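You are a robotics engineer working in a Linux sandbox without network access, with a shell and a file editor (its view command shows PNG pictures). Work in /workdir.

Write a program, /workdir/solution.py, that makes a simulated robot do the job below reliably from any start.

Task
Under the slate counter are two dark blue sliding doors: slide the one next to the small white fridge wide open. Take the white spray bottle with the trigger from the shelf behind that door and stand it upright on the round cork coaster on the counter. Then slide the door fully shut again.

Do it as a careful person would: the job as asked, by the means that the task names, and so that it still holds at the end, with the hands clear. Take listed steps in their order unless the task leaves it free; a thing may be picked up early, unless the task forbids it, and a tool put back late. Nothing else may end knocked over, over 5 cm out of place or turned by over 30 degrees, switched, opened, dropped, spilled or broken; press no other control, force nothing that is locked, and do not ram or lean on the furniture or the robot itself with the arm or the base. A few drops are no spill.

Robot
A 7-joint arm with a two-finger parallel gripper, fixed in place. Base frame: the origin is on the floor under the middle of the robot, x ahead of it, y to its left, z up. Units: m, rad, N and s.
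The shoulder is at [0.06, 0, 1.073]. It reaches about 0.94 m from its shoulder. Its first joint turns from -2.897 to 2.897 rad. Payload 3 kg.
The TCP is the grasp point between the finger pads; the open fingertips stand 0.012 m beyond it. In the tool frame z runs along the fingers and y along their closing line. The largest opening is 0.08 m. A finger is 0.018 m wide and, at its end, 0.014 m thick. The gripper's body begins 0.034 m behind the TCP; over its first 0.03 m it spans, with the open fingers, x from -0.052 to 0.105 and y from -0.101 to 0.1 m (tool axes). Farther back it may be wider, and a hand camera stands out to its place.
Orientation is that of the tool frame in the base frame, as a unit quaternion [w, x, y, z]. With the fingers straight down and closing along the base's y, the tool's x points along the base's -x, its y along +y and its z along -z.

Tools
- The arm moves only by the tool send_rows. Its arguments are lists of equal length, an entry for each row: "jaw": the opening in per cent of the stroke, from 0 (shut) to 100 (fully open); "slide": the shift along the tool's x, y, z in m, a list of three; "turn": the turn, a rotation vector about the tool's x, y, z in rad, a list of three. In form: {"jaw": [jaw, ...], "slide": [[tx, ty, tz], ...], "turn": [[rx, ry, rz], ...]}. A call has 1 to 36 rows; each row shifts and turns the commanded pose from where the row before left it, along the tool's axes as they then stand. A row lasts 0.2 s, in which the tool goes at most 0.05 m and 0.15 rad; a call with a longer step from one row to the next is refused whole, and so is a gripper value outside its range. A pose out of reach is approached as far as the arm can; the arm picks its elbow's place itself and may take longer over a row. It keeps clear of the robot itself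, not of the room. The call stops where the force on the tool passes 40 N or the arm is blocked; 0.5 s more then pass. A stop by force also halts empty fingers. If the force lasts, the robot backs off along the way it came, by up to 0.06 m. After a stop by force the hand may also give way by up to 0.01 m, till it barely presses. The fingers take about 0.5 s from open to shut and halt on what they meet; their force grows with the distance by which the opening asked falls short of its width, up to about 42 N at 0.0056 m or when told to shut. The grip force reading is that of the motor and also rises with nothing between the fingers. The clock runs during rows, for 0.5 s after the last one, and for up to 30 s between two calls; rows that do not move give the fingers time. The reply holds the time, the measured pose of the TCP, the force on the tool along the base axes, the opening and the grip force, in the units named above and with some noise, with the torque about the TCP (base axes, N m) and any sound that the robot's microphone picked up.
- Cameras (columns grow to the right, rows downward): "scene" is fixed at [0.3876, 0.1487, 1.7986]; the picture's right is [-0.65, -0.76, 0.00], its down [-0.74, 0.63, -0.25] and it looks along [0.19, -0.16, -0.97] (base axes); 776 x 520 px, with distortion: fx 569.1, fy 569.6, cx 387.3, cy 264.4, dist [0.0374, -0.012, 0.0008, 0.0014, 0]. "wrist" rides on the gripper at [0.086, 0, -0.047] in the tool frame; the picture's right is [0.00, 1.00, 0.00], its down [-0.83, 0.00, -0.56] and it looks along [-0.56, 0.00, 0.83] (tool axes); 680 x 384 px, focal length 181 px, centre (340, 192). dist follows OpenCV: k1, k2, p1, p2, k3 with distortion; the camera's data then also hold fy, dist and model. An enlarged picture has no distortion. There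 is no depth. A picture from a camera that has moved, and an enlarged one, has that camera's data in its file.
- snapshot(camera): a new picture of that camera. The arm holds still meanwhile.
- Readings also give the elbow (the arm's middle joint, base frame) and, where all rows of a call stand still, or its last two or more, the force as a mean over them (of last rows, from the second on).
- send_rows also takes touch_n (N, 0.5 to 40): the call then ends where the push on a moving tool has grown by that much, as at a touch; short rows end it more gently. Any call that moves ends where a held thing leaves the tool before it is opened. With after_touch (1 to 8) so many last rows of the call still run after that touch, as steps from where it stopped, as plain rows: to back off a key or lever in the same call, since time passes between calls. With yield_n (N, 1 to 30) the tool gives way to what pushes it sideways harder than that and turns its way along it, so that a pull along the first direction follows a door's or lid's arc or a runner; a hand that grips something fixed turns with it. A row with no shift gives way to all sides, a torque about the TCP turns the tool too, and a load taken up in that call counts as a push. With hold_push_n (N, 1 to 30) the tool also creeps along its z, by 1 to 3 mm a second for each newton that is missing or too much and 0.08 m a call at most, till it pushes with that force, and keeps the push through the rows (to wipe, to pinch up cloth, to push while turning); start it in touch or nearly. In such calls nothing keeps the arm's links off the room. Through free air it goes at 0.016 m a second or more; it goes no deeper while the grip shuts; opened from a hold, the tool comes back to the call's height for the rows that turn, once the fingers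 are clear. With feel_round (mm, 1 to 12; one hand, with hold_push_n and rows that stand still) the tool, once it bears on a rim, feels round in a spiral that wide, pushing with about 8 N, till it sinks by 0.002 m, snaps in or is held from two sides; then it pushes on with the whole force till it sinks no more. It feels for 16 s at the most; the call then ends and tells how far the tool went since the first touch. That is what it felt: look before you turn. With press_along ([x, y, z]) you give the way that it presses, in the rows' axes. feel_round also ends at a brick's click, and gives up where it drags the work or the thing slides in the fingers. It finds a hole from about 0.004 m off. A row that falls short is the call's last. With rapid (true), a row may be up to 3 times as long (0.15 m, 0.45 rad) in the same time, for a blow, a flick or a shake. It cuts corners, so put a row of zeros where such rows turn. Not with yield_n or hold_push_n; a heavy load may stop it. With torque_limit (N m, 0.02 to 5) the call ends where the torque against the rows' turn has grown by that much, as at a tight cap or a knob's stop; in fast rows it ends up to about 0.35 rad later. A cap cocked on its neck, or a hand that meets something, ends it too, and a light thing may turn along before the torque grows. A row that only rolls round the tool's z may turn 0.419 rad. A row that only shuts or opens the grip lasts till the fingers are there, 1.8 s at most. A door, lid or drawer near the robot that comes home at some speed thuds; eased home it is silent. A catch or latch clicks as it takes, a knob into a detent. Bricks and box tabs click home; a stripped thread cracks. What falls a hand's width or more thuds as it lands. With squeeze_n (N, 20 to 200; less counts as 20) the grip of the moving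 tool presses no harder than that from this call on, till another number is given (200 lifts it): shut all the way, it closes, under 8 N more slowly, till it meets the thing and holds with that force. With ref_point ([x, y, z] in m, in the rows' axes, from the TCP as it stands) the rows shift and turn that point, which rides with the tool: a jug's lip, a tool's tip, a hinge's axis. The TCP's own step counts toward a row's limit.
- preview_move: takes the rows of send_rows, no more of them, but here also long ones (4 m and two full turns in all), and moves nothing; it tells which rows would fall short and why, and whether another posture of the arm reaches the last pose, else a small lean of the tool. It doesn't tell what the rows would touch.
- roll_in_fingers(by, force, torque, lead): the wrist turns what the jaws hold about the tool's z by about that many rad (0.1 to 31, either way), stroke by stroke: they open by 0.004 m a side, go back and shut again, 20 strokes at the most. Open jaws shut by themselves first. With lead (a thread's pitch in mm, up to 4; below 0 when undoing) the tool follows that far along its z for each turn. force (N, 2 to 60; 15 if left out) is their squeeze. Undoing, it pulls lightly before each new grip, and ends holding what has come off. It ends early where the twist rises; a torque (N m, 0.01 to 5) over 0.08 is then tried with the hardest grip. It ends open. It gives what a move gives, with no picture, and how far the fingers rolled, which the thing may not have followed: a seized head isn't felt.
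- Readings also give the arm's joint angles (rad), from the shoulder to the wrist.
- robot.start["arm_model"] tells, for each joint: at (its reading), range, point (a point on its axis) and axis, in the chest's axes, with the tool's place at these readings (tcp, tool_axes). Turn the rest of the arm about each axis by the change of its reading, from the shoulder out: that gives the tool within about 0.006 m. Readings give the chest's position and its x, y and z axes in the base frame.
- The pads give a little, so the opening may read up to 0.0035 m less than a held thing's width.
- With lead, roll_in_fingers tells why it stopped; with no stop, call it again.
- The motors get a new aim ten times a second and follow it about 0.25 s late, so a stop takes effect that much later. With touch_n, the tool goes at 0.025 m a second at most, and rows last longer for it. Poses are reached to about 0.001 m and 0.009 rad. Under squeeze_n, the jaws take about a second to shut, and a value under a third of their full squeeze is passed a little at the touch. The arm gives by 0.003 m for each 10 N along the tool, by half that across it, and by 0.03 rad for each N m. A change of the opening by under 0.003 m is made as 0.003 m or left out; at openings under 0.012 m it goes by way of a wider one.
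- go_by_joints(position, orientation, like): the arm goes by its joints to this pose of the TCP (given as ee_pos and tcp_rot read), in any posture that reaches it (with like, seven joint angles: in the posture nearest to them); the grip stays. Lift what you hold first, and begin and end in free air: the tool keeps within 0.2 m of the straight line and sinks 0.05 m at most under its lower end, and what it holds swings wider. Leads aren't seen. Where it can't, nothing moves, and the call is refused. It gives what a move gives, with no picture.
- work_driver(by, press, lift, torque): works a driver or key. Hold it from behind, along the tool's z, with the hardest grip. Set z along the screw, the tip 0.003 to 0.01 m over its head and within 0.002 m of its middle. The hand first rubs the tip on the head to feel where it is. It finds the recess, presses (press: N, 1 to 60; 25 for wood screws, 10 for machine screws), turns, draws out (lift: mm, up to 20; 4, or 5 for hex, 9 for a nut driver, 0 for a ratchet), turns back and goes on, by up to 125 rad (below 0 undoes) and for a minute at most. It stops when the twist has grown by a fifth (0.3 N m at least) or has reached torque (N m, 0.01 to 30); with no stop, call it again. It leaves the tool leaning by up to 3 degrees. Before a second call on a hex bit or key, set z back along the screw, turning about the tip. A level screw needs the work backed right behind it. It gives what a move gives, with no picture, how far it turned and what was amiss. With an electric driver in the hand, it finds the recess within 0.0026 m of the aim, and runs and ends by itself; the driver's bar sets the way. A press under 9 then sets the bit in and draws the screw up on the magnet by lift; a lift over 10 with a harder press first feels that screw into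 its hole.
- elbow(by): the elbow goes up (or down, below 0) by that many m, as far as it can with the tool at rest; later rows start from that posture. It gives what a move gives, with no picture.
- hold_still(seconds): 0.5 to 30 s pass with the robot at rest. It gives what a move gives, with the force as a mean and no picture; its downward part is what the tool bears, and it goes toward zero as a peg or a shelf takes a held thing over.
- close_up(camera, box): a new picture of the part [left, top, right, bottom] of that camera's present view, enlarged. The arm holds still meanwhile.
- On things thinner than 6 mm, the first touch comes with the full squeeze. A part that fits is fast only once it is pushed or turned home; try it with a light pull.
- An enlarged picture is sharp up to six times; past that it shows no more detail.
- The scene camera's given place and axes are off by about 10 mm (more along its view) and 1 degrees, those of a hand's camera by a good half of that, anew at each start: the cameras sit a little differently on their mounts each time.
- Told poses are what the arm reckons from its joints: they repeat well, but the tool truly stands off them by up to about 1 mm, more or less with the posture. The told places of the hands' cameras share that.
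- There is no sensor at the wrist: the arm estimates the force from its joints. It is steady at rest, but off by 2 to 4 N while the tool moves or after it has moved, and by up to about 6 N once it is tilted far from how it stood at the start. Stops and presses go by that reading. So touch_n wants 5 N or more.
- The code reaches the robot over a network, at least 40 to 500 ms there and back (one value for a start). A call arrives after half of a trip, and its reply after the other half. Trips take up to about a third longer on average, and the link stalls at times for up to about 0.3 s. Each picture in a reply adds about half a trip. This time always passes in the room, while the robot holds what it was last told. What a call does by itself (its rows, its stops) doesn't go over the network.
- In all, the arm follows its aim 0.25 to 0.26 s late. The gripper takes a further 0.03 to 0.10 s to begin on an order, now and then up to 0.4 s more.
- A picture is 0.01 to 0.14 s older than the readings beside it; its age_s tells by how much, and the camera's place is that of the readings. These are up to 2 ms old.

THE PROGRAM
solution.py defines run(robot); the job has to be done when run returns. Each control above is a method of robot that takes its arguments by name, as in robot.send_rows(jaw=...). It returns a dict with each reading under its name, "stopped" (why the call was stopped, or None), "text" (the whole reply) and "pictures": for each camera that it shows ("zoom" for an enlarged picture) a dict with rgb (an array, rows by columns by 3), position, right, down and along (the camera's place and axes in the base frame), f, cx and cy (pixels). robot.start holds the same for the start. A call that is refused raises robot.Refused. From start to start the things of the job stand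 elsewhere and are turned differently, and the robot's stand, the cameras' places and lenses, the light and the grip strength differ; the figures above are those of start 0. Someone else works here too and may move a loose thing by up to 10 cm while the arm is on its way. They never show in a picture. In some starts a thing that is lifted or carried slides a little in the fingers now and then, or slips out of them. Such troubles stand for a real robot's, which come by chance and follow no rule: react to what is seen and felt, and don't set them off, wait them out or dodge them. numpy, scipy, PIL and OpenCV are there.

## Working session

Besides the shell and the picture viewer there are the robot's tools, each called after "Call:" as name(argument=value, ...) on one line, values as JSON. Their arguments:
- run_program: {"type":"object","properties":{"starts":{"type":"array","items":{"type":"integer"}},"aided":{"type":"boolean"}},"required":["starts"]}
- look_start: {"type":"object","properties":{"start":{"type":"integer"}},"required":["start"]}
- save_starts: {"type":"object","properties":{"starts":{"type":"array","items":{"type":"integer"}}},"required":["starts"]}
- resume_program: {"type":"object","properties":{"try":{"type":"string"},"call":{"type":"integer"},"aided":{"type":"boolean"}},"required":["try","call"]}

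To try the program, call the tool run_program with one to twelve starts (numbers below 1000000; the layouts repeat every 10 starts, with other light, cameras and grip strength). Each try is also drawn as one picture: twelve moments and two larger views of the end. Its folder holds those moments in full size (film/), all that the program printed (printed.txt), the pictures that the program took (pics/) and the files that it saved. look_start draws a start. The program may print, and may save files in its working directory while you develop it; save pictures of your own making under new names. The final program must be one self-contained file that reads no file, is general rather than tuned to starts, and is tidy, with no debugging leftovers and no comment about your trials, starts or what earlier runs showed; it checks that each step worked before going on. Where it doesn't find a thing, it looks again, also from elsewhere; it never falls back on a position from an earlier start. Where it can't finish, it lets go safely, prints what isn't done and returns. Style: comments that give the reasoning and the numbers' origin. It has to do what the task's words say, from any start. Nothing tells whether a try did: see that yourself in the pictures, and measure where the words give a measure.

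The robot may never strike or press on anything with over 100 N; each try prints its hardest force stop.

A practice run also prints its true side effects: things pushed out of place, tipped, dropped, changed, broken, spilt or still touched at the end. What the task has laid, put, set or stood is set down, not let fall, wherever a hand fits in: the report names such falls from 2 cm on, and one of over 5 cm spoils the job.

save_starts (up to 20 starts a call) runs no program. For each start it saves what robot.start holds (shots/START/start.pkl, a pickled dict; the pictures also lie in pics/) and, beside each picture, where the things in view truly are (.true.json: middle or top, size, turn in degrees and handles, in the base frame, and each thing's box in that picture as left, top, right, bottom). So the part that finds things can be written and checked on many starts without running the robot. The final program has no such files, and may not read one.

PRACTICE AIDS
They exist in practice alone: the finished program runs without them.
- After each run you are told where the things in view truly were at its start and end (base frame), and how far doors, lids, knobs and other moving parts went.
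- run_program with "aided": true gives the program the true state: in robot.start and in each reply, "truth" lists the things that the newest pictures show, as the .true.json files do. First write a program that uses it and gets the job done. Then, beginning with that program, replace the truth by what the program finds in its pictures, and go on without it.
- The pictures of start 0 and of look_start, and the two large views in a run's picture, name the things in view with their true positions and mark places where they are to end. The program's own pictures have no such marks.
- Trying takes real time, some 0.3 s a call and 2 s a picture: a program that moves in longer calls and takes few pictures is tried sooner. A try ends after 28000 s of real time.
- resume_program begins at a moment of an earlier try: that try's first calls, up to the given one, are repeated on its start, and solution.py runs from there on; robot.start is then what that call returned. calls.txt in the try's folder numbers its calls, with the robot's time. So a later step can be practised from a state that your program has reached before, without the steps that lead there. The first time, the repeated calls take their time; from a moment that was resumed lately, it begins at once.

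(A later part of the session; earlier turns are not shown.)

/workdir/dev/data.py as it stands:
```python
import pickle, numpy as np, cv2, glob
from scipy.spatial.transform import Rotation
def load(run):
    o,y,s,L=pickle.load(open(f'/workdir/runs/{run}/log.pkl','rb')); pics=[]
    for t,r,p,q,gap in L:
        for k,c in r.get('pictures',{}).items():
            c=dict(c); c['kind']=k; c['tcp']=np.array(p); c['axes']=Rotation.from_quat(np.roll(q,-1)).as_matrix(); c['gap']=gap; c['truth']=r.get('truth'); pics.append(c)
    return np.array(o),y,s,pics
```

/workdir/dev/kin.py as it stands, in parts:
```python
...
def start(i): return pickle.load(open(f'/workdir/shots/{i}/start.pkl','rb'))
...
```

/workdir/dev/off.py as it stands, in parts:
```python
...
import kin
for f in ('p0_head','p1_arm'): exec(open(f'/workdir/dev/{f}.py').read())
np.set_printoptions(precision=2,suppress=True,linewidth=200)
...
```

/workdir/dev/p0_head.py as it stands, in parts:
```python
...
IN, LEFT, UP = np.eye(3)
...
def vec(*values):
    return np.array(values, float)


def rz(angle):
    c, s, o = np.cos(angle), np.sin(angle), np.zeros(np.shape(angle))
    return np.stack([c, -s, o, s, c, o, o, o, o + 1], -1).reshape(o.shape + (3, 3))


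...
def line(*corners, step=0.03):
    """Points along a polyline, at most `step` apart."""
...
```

View /workdir/dev/m2.png

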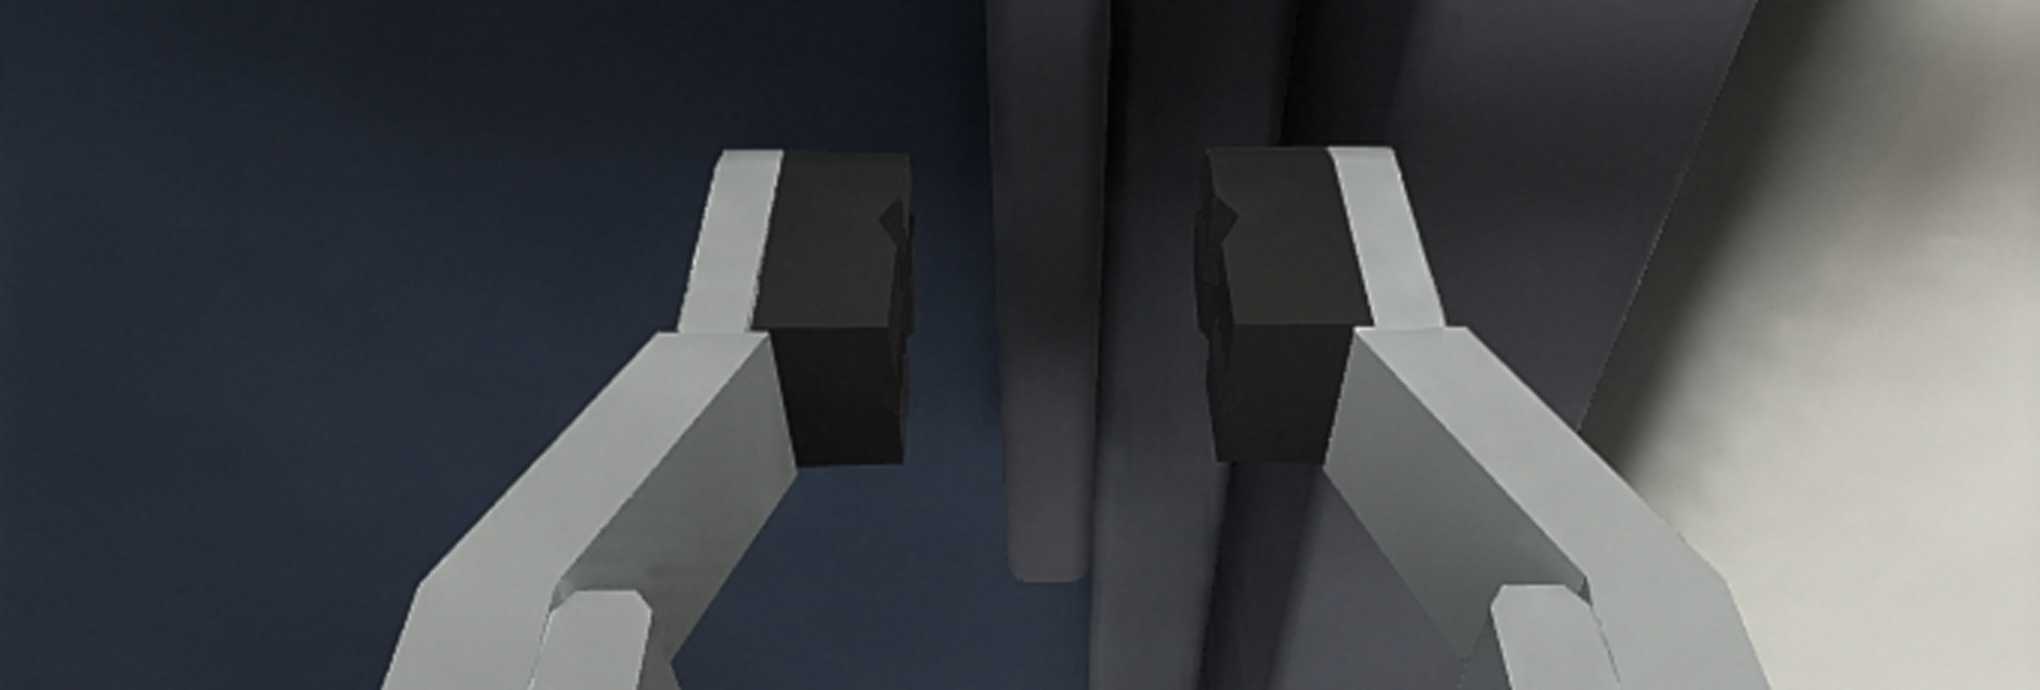

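```bash
cd /workdir; cat > dev/an7.py <<'E'
import sys; sys.path.insert(0,'/workdir/dev')
import data, numpy as np, cv2
from scipy.optimize import least_squares
from scipy.spatial.transform import Rotation as R
np.set_printoptions(precision=4,suppress=True,linewidth=200)
o,y,s,P=data.load('012_start10')
Z=[p for p in P if p['kind']=='zoom']
# name: (L80,R80,L24,R24)
C={'A':[(425,155),(1688,144),(783,150),(1327,147)],
'B':[(338,331),(1790,321),(752,328),(1373,325)],
'F':[(423,470),(1704,461),(797,467),(1324,464)],
'G':[(352,336),(1774,325),(768,333),(1355,328)],
'H':[(245,337),(1884,324),(658,333),(1466,327)],
'I':[(265,333),(1863,322),(678,330),(1446,325)],
'J':[(356,156),(1757,147),(720,151),(1394,148)],
'E':[(532,465),(1591,458),(903,463),(1218,461)]}
names=list(C)
def proj(c,Pt,m):
    A=c['axes']; pos=(c['position']-c['tcp'])@A; ax=np.array([c['right'],c['down'],c['along']])@A
    d=R.from_rotvec(m[3:]).inv().apply((Pt-pos)@ax.T-m[:3])
    return np.stack([c['cx']-.5+c['f']*d[...,0]/d[...,2],c['cy']-.5+c['f']*d[...,1]/d[...,2]],-1)
def res(x):
    m=x[:6]; X=x[6:].reshape(-1,3); r=[]
    for n,p in zip(names,X):
        for k,(u,v) in enumerate(C[n]):
            c=Z[k//2]; sg=(-1,1)[k%2]
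            r+=list(proj(c,np.array([p[0],sg*(p[1]+c['gap']/2),p[2]]),m)-[(u+.5)/3-.5,(v+.5)/3-.5+30])
    r+=[(X[0,0]-0.0088)*1e4,(X[0,2]-0.012)*1e4, m[3]*100,m[4]*100,m[5]*10]
    return r
x0=np.r_[np.zeros(6),np.tile([0.009,0.01,0],len(names))]
f=least_squares(res,x0,x_scale=1e-3); print(f.x[:6],np.abs(f.fun).max())
for n,p in zip(names,f.x[6:].reshape(-1,3)): print(n,p)
E
python dev/an7.py
```

```text
[ 0.0001  0.0012 -0.0125  0.0029 -0.0087  0.0096] 1.3886200507515696
A [0.0088 0.0097 0.012 ]
B [ 0.01    0.0094 -0.0043]
F [-0.0069  0.008  -0.0047]
G [ 0.0101  0.0081 -0.0047]
H [ 0.0096  0.0158 -0.0043]
I [ 0.0097  0.0145 -0.0042]
J [0.0097 0.0145 0.0111]
E [-0.0079  0.0002 -0.0039]
```

```bash
cd /workdir; cat > dev/eye0.py <<'E'
def best_fit(score, guess, spread, rounds=20, draws=200):
    """Maximise by the cross-entropy method: draw values, keep the best tenth, draw again around those."""
    dice, mean, cover = np.random.default_rng(0), np.array(guess, float), np.diag(np.square(spread))
    for _ in range(rounds):
        drawn = dice.multivariate_normal(mean, cover, draws)
        steps = drawn[np.argsort(-score(drawn))[:draws // 10]] - mean
        mean, cover = mean + steps.mean(0), 0.3 * cover + 0.7 * steps.T @ steps / len(steps)
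    return mean, score(mean[None])[0]


def edges(*ends, n=12):
    """n points along each of the straight edges (from, to)."""
    ends = np.array(ends, float)
    return np.linspace(ends[:, 0], ends[:, 1], n, axis=1)


class Picture:
    PIVOT = vec(0, 0.037, 0.092)

    def __init__(self, data):
        self.place, self.axes = np.array(data["position"]), np.array([data["right"], data["down"], data["along"]]).T
        self.focal, self.centre = vec(data["f"], data.get("fy", data["f"])), vec(data["cx"], data["cy"]) - 0.5
        self.radial = data.get("dist", [0, 0])[:2]
        self.rgb = cv2.GaussianBlur(np.float32(data["rgb"]), (0, 0), 0.7)
        self.light = np.log(self.rgb.mean(2) + 12)

    def project(self, points, mount):
        seen = (points - self.place) @ self.axes - mount[..., :3]
        seen = seen - np.cross(mount[..., 3:], seen - self.PIVOT)
        flat = seen[..., :2] / seen[..., 2:].clip(1e-3)
        r2 = (flat ** 2).sum(-1, keepdims=True).clip(0, 1)
        return self.centre + self.focal * flat * (1 + self.radial[0] * r2 + self.radial[1] * r2 ** 2)

    @staticmethod
    def read(image, pixels):
        """The image's values at these pixels; NaN outside it."""
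        grid = np.float32(pixels).reshape(len(pixels), -1, 2)
        return cv2.remap(image, grid, None, cv2.INTER_LINEAR, borderValue=np.nan).reshape(pixels.shape[:-1])

    def step(self, image, pixels, width):
        """By how much the image is higher on the right of the lines of pixels than on their left."""
        run = np.gradient(pixels, axis=-2)
        side = width * run[..., ::-1] * vec(-1, 1) / (np.linalg.norm(run, axis=-1, keepdims=True) + 1e-9)
        return np.nan_to_num(self.read(image, pixels + side) - self.read(image, pixels - side))
E
cat > dev/an8.py <<'E'
import sys,time,glob,os,pickle; sys.path.insert(0,'/workdir/dev')
import data
for f in ('p0_head','eye0'): exec(open(f'/workdir/dev/{f}.py').read())
np.set_printoptions(precision=4,suppress=True,linewidth=200)
RUNS=sorted(os.path.basename(r) for r in glob.glob('/workdir/runs/01[12]_*'))
FING=np.array([[0.0088,0.0097,0.012],[0.01,0.0094,-0.0043],[0.0101,0.0081,-0.0047],[-0.0069,0.008,-0.0047],[0.0097,0.0145,-0.0042],[0.0097,0.0145,0.0111]])
def finger_edges(gap,F=FING):
    A,B,G,Fo,I,J=F
    right=edges((B,A),(Fo,G),(A,J),(J,I),n=10)[:,1:-1]+gap/2*LEFT
    return np.concatenate([right,(right*vec(1,-1,1))[:,::-1]])
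def fscore(z,pic,m,w,F=FING):
    P=z['tcp']+finger_edges(z['gap'],F)@z['axes'].T
    return np.tanh(pic.step(pic.light,pic.project(P,m[:,None,None]),w)/0.8).mean((1,2))
def fit(z,F=FING):
    pic=Picture(z)
    m,s=best_fit(lambda m:fscore(z,pic,m,5,F),np.zeros(6),[.006,.006,.009,1e-6,1e-6,.005],rounds=8,draws=3000)
    m,s=best_fit(lambda m:fscore(z,pic,m,1.2,F),m,[.001,.001,.002,1e-6,1e-6,.005])
    return m,s
if __name__=='__main__':
    M={}
    for r in RUNS:
        o,y,s,P=data.load(r); Z=[p for p in P if p['kind']=='zoom' and abs(p['f']-439.4)<1 and abs(p['cy']+43.6)<1]
        for z in Z[:3]:
            t=time.time(); m,sc=fit(z); print(r,z['gap'],m*1000,round(sc,2),round(time.time()-t,2))
            M.setdefault(r,m)
    print(np.mean(list(M.values()),0)*1000,np.std(list(M.values()),0)*1000)
    pickle.dump(M,open('/workdir/dev/mounts.pkl','wb'))
E
python dev/an8.py
```

```text
011_start0 0.0801 [ 0.9782 -2.2292  2.162  -0.001   0.0004  2.2537] 0.72 0.25
011_start0 0.0234 [ 1.0231 -2.8541  1.9335 -0.0005  0.     -0.6171] 0.81 0.24
011_start0 0.0234 [ 0.9548 -2.9666  1.7737 -0.0008 -0.0005 -6.6258] 0.78 0.26
011_start3 0.08 [ -0.5164  -1.8899   0.8837  -0.0005  -0.0003 -12.2549] 0.71 0.25
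011_start3 0.0237 [ -0.7564  -1.8233   0.4451   0.0005  -0.0015 -11.5309] 0.79 0.27
011_start3 0.0236 [ -0.6694  -2.0775   0.6953   0.0008  -0.0011 -16.3136] 0.83 0.26
012_start1 0.0799 [-2.1278 -4.2646  4.2254 -0.0005 -0.0014 -1.7419] 0.75 0.23
012_start1 0.0238 [-2.1132 -4.4185  3.9355 -0.001  -0.0015 -1.7866] 0.74 0.22
012_start1 0.025 [-2.353  -4.6251  3.6663 -0.0017  0.0004 -0.7123] 0.76 0.22
012_start10 0.08 [ -1.2774   1.3673 -12.4099  -0.0013   0.0004   5.5551] 0.8 0.24
012_start10 0.0237 [ -1.0254   1.0249 -12.3607  -0.0004  -0.0002   6.3253] 0.87 0.24
012_start10 0.0237 [ -1.1819   0.7627 -12.6116  -0.0001  -0.       4.3855] 0.84 0.26
012_start13 0.08 [-4.6347 -3.2155  1.5572  0.0007 -0.0002  8.213 ] 0.78 0.21
012_start13 0.0243 [-4.9831 -3.3455  1.5023  0.0004  0.0001  6.8043] 0.79 0.2
012_start16 0.08 [ -3.5241  -2.9463 -10.3333  -0.0002  -0.0011  -0.5648] 0.82 0.21
012_start16 0.0237 [ -3.5261  -3.264  -10.8974  -0.0002  -0.0006  -1.5606] 0.89 0.2
012_start16 0.0238 [ -3.2856  -3.1308 -10.6303   0.0014  -0.0012  -2.0499] 0.88 0.2
012_start2 0.08 [-2.1162  4.3736 -1.0802 -0.0006  0.0003 -2.5909] 0.7 0.2
012_start2 0.0236 [-1.4413  4.2023 -1.1397  0.0002 -0.0007 -7.1236] 0.72 0.2
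012_start2 0.0251 [-1.7987  3.9268 -1.4479 -0.0002 -0.002  -5.3164] 0.73 0.22
012_start22 0.08 [ 0.0111 -0.2473  1.9858  0.0003  0.001   2.8933] 0.79 0.22
012_start22 0.0244 [ 0.0912 -1.0054  1.3816 -0.0002 -0.0002  0.6176] 0.79 0.2
012_start22 0.025 [ 0.0125 -1.2149  1.1612 -0.0005  0.0001  2.8678] 0.8 0.2
012_start4 0.0801 [ 3.4109 -0.4309 -8.6902  0.0004 -0.0016 -2.5719] 0.71 0.24
012_start4 0.0238 [ 2.3621 -0.5621 -9.1551  0.0004 -0.0013  1.7261] 0.8 0.24
012_start4 0.0241 [ 3.035  -0.5705 -7.858  -0.0013 -0.0012 -6.2039] 0.78 0.22
012_start5 0.0801 [ 3.7708 -3.2872  1.8441  0.0007 -0.0013  5.6088] 0.71 0.23
012_start5 0.0242 [ 4.2656 -3.3292  1.6241 -0.0008 -0.0015  4.6563] 0.82 0.22
012_start5 0.025 [ 4.0894 -3.1791  1.7635  0.001  -0.0002  2.9014] 0.76 0.23
012_start6 0.08 [ 1.2303  3.2274  2.0993  0.0006 -0.0006  6.0043] 0.78 0.21
012_start6 0.0238 [ 1.3171  2.6881  1.9593 -0.0012  0.0001  0.9257] 0.85 0.21
012_start6 0.0238 [ 1.1288  2.9029  2.2357  0.0004 -0.001   0.9037] 0.84 0.2
012_start7 0.0799 [-2.5591 -5.2129  4.5379  0.0004  0.0003 -5.6065] 0.77 0.21
012_start7 0.0238 [-2.263  -5.3786  4.2956 -0.0006 -0.0004 -1.9314] 0.86 0.2
012_start7 0.0241 [-2.5753 -5.303   4.2726  0.0005 -0.0007 -4.2607] 0.87 0.21
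012_start8 0.0801 [-0.7757 -5.7885 -2.5985 -0.     -0.0015 -9.981 ] 0.67 0.2
012_start8 0.024 [ -0.7883  -5.3635  -2.7459  -0.0009  -0.0014 -12.9741] 0.83 0.21
012_start8 0.024 [ -0.691   -5.6631  -3.0216  -0.       0.0009 -15.7044] 0.77 0.21
012_start9 0.08 [-0.3445  5.1487 10.2941 -0.0007 -0.0009 -3.902 ] 0.54 0.22
012_start9 0.0238 [-0.4517  5.1786  9.5644 -0.0004 -0.0015 -4.9861] 0.69 0.22
012_start9 0.025 [ -0.6916   4.7348   9.8619  -0.0002  -0.001  -10.3673] 0.68 0.22
[-0.6053 -1.0997 -0.3945 -0.0001 -0.0005 -0.6204] [2.3187 3.3645 6.0124 0.0006 0.0008 5.8981]
```

```bash
cd /workdir; cat > dev/an9.py <<'E'
exec(open('/workdir/dev/an8.py').read().split("if __name__")[0])
M=pickle.load(open('/workdir/dev/mounts.pkl','rb'))
U=np.arange(-0.05,0.05,0.0005); V=np.arange(-0.11,0.03,0.0005)
acc=np.zeros((3,len(U),len(V)))
for r in RUNS:
    o,y,s,P=data.load(r); W=[p for p in P if p['kind']=='wrist'][:3]
    for k,w in enumerate(W):
        pic=Picture(w); zc=w['position'][2]
        Z=np.linspace(zc-0.1,zc+0.005,8) if k else np.linspace(0.64,0.74,8)
        if k: Z=np.linspace(0.635,zc+0.003,8) if zc>0.65 else np.linspace(zc-0.05,zc,8)
        G=np.stack(np.meshgrid(U,V,Z,indexing='ij'),-1)
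        px=pic.project(G@rz(-y)+o,M[r])
        acc[k]+=np.tanh(pic.step(pic.light,px,0.8)/0.3).mean(-1)/len(RUNS)
im=np.clip(128+acc.transpose(1,2,0)*250,0,255)
im=np.vstack([np.repeat(np.clip(128+a[...,None]*250,0,255),3,2) for a in (acc[0],acc[1],acc[2])][:1]+[im])[:,::-1]
im=cv2.resize(im.astype(np.uint8),None,fx=4,fy=4,interpolation=cv2.INTER_CUBIC)
for i,u in enumerate(U):
    if i%20==0:
        for k in (0,1): cv2.putText(im,'%.2f'%u,(0,(i+k*len(U))*4+5),0,.5,(0,255,0),1); cv2.line(im,(40,(i+k*len(U))*4+2),(2000,(i+k*len(U))*4+2),(0,160,0),1)
for i,v in enumerate(V):
    if i%20==0: x=(len(V)-1-i)*4+2; cv2.putText(im,'%.2f'%v,(x,20),0,.5,(0,255,0),1); cv2.line(im,(x,0),(x,2000),(0,160,0),1)
cv2.imwrite('/workdir/dev/m.png',im)
o,y,s,P=data.load('012_start22'); W=[p for p in P if p['kind']=='wrist'][:3]
cv2.imwrite('/workdir/dev/m2.png',np.vstack([cv2.resize((255*(w['rgb'][:,:,::-1]/255)**.6).astype(np.uint8),None,fx=2.2,fy=2.2,interpolation=cv2.INTER_CUBIC) for w in W[:2]]))
E
python dev/an9.py
```

```text
(no output)
```

View /workdir/dev/m.png

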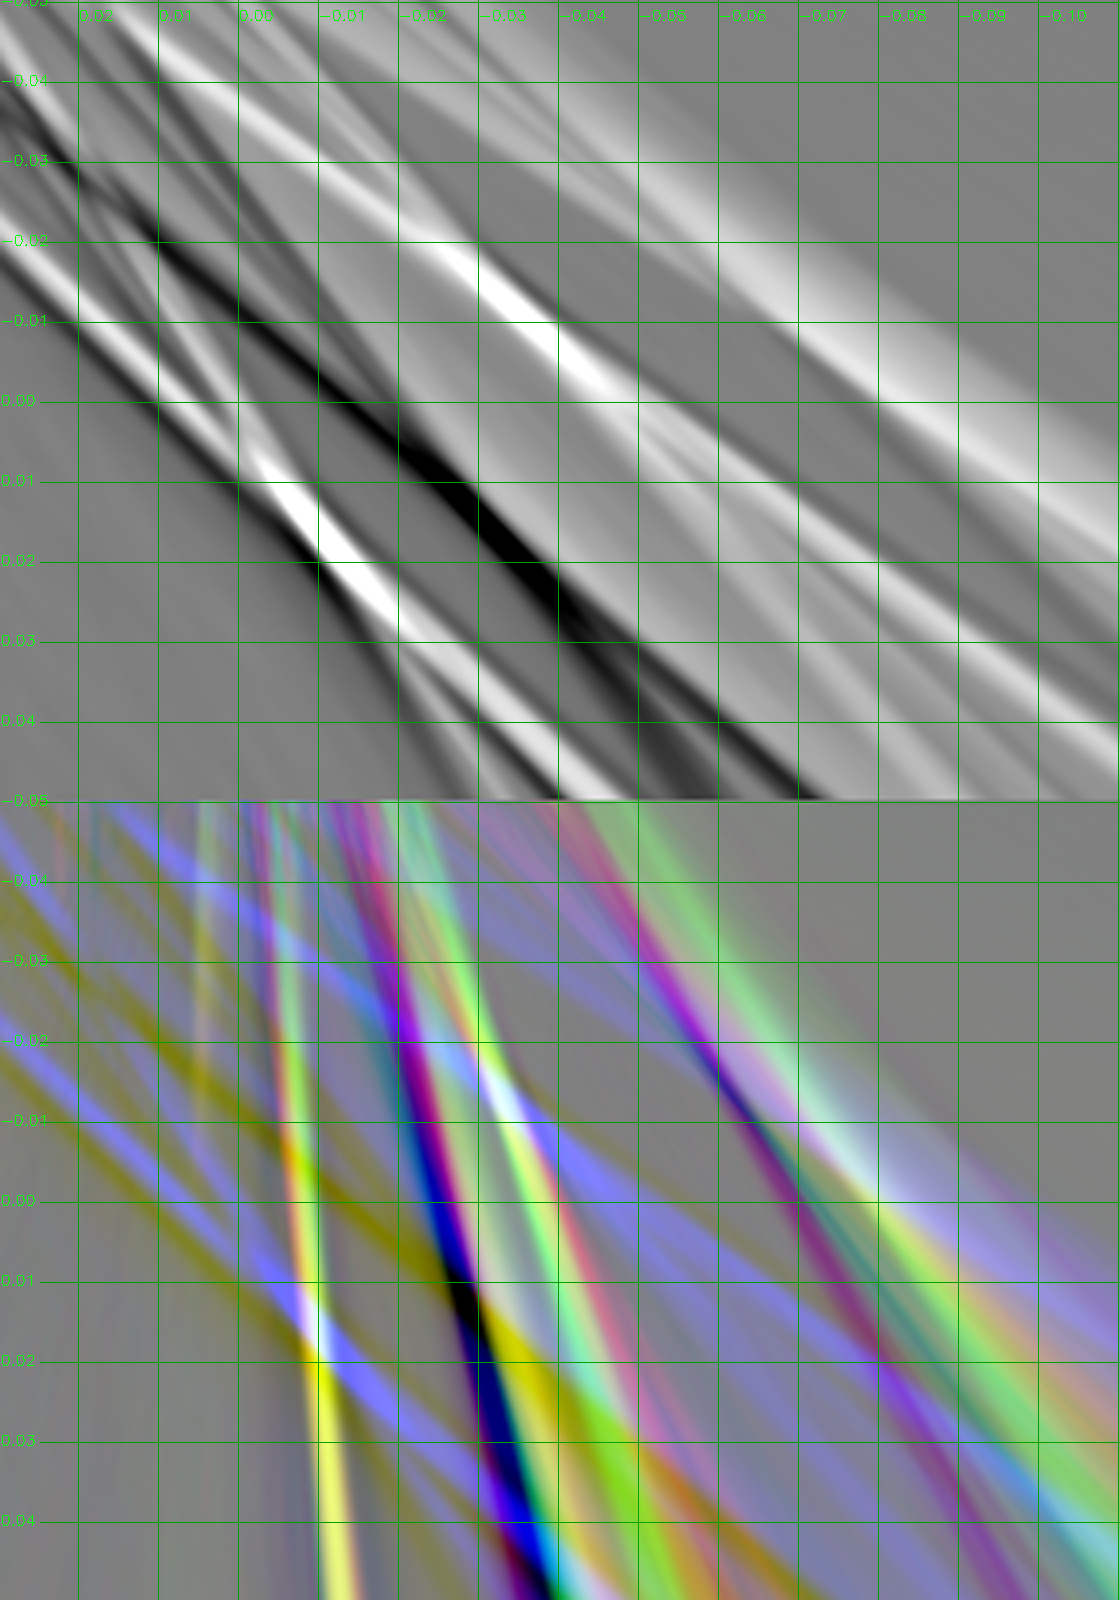

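View /workdir/dev/m2.png

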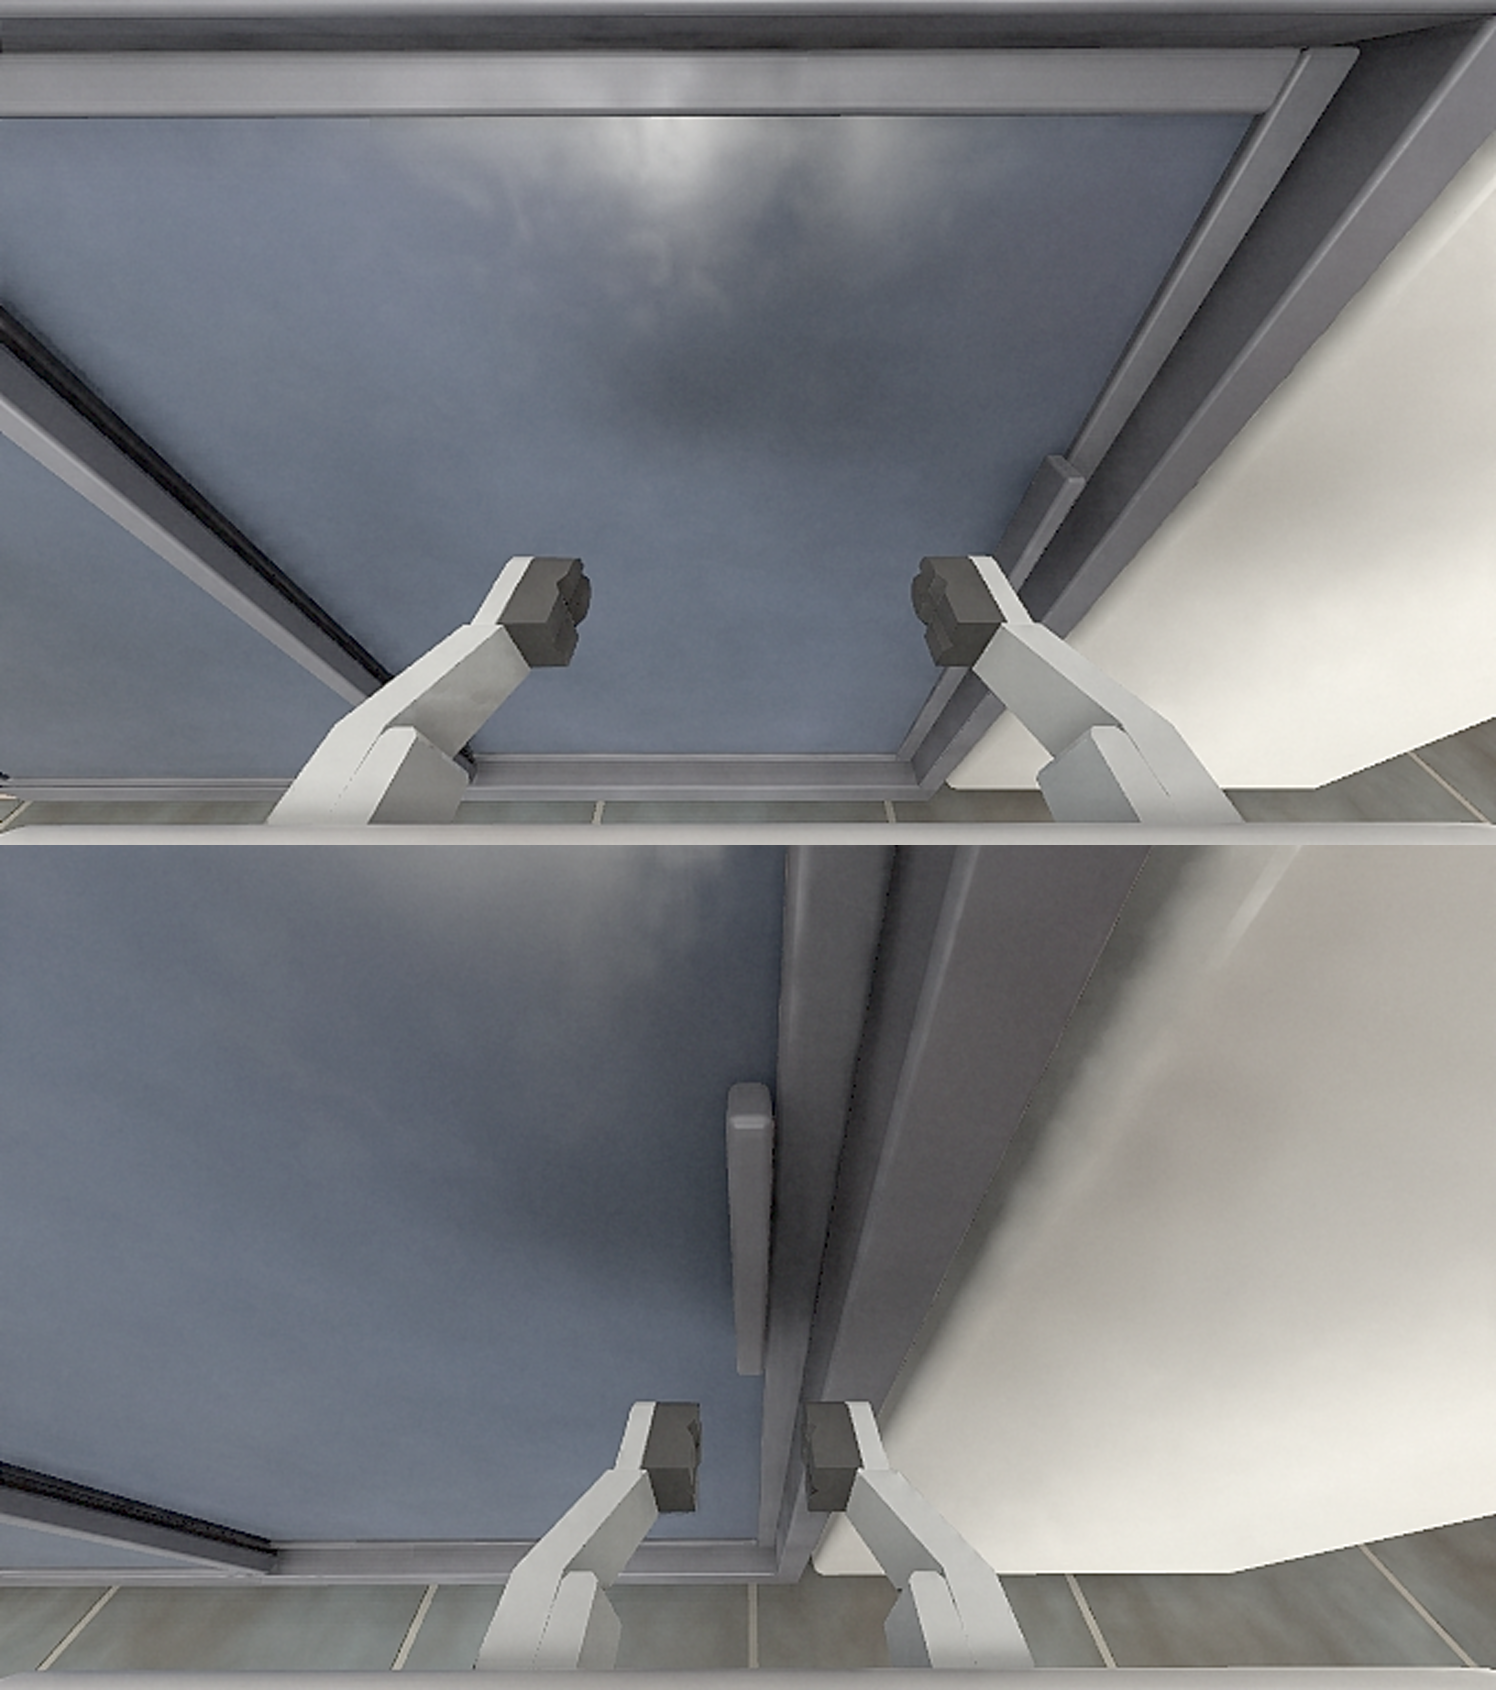

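```bash
cd /workdir; cat > dev/an10.py <<'E'
exec(open('/workdir/dev/an8.py').read().split("if __name__")[0])
M=pickle.load(open('/workdir/dev/mounts.pkl','rb'))
def blue(pic): return cv2.GaussianBlur(np.log((pic.rgb[...,2]+12)/(pic.rgb[...,0]+12)),(0,0),0.8)
def vote(U,W,mk,sel,name):
    acc=np.zeros((2,len(W),len(U)));n=0
    for r in RUNS:
        o,y,s,P=data.load(r)
        for w in sel([p for p in P if p['kind']=='wrist']):
            pic=Picture(w); G=mk(U,W); px=pic.project(G@rz(-y)+o,M[r]); n+=1
            acc[0]+=np.tanh(pic.step(pic.light,px,0.8)/0.3).mean(-1)
            acc[1]+=np.tanh(pic.step(blue(pic),px,1.5)/0.15).mean(-1)
    out=[]
    for a in acc/n:
        im=cv2.resize(np.repeat(np.clip(128+a[::-1,:,None]*200,0,255),3,2).astype(np.uint8),None,fx=4,fy=4,interpolation=cv2.INTER_CUBIC)
        for i,u in enumerate(U):
            if i%20==0: cv2.putText(im,'%.2f'%u,(i*4,15),0,.4,(0,255,0),1); cv2.line(im,(i*4+2,0),(i*4+2,2000),(0,160,0),1)
        for i,v in enumerate(W):
            if i%20==0: yy=(len(W)-1-i)*4+2; cv2.putText(im,'%.2f'%v,(0,yy),0,.4,(0,255,0),1); cv2.line(im,(0,yy),(2000,yy),(0,160,0),1)
        out.append(im)
    return np.hstack(out)
U=np.arange(-0.04,0.05,0.0005)
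def hor(U,Z):
    z,u,v=np.meshgrid(Z,U,np.linspace(0.3,0.03,10),indexing='ij'); return np.stack([u,v,z],-1)
def ver(U,V):
    v,u,z=np.meshgrid(V,U,np.linspace(0.4,0.62,10),indexing='ij'); return np.stack([u,v,z],-1)
a=vote(U,np.arange(0.76,0.86,0.0005),hor,lambda W:W[:1],'top')
b=vote(U,np.arange(0.49,0.61,0.0005),ver,lambda W:W[:1],'far')
cv2.imwrite('/workdir/dev/m.png',np.vstack([a,b]))
E
python dev/an10.py; grep -h "^3 go\|^4 go\|^5 go" runs/01[12]*/trace.txt | cut -c1-60 | grep -- "-0.1[14]" | head -30
```

```text
4 go_by_j 6.5 [-0.14    0.2001  0.6593] F [-2.9 -3.6  2.5] g
5 go_by_j 8.3 [-0.117   0.2748  0.692 ] F [ 4.3 -0.3 -0.8] g
5 go_by_j 11.3 [-0.1191  0.2794  0.6695] F [ 1.1 -2.8 -0.2] 
5 go_by_j 8.1 [-0.1403  0.2     0.66  ] F [-0.2 -2.6 -0.5] g
3 go_by_j 4.2 [-0.1423  0.1519  0.8231] F [-0.   0.1 -2.8] g
5 go_by_j 7.2 [-0.1102  0.1203  0.6596] F [1.3 0.  0.6] gap 
3 go_by_j 5.5 [-0.1406  0.1999  0.7002] F [ 0.3  0.6 -3.1] g
3 go_by_j 5.5 [-0.1182  0.3065  0.9615] F [1.3 2.6 3.7] gap 
4 go_by_j 7.9 [-0.1177  0.2568  0.7884] F [3.  1.8 3.1] gap 
5 go_by_j 8.7 [-0.1179  0.2822  0.6685] F [ 1.8  3.1 -1.1] g
5 go_by_j 9.5 [-0.1401  0.1201  0.6597] F [-1.  -1.5 -1.7] g
3 go_by_j 5.3 [-0.1168  0.2459  0.7653] F [-3.2 -0.4  1.1] g
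4 go_by_j 6.1 [-0.1413  0.1489  0.7276] F [1.6 0.6 0.9] gap 
4 go_by_j 7.6 [-0.1191  0.2187  0.8123] F [-2.2 -4.9  2.8] g
```

View /workdir/dev/m.png

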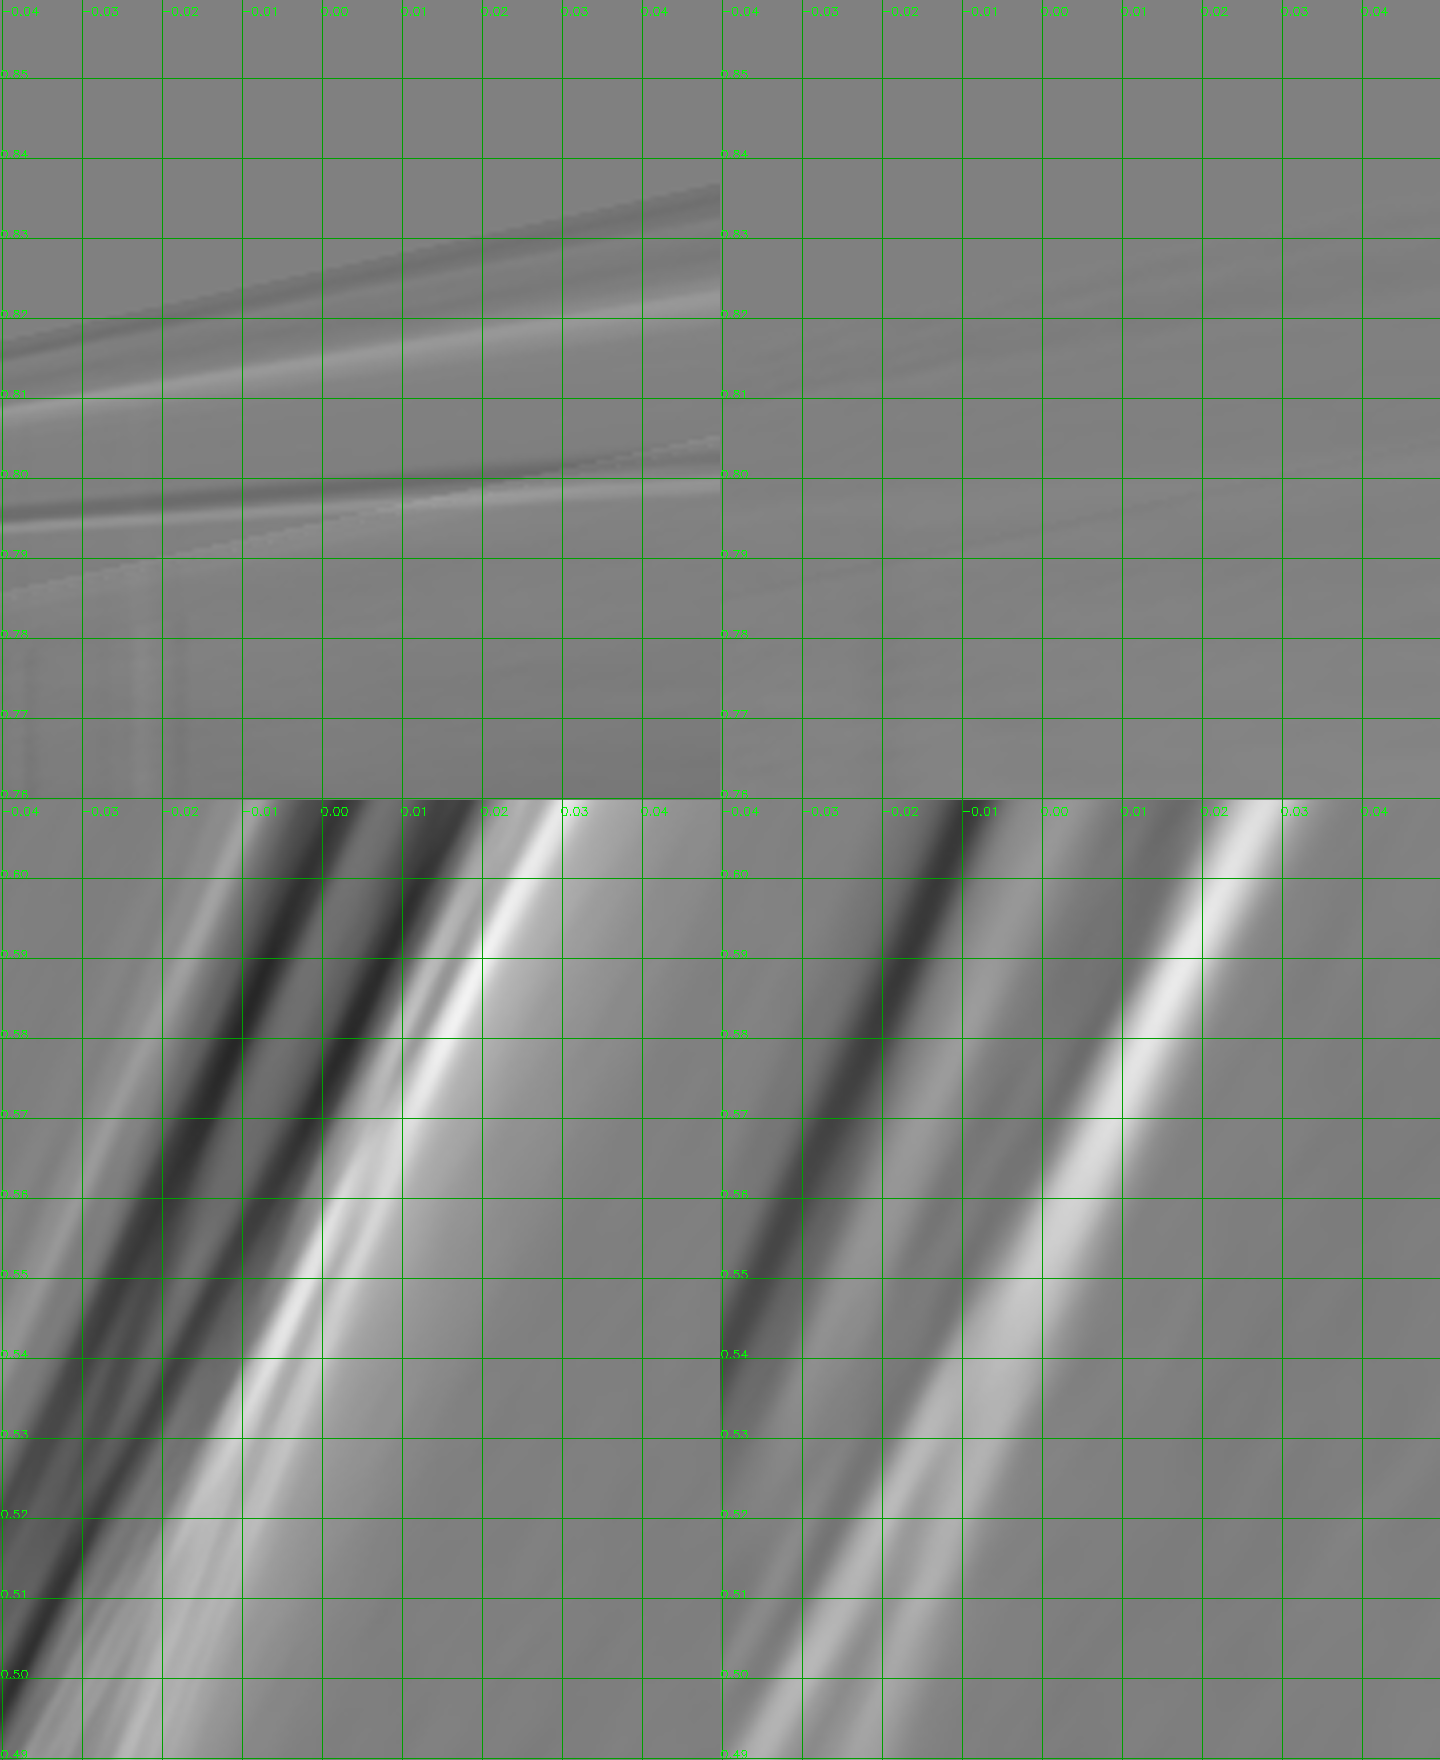

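```bash
cd /workdir; cat > dev/an11.py <<'E'
exec(open('/workdir/dev/an8.py').read().split("if __name__")[0])
import kin
def rays(d,stride):
    h,w=d['rgb'].shape[:2]
    small=cv2.resize(np.float32(d['rgb']),(w//stride,h//stride),interpolation=cv2.INTER_AREA)
    x,y=np.meshgrid((np.arange(w//stride)+.5)*w/(w//stride)-d['cx'],(np.arange(h//stride)+.5)*h/(h//stride)-d['cy'])
    return small
ims=[]
for i in (0,2,4,7,8,9,13,16,21,25,33,38):
    s=kin.start(i); row=[]
    for k in ('wrist','scene'):
        a=cv2.GaussianBlur(np.float32(s['pictures'][k]['rgb']),(0,0),1.5)
        L=np.log(a+12); c=L[...,2]-(L[...,0]+L[...,1])/2; c-=np.median(c); l=L.mean(2); l-=np.median(l); rg=L[...,0]-L[...,1]; rg-=np.median(rg)
        blue=np.clip((c-0.08)/0.12,0,1)*(l<0.6); white=np.clip((l-0.5)/0.3,0,1)*np.clip((0.2-np.abs(c))/0.1,0,1)*(np.abs(rg)<0.1)
        im=np.dstack([blue*255+white*255,white*255,white*255]).clip(0,255).astype(np.uint8)
        row.append(cv2.resize(im,(340,200)))
    ims.append(np.hstack(row))
cv2.imwrite('/workdir/dev/m.png',np.vstack([np.hstack(ims[i:i+3]) for i in range(0,12,3)]))
E
python dev/an11.py
```

```text
(no output)
```

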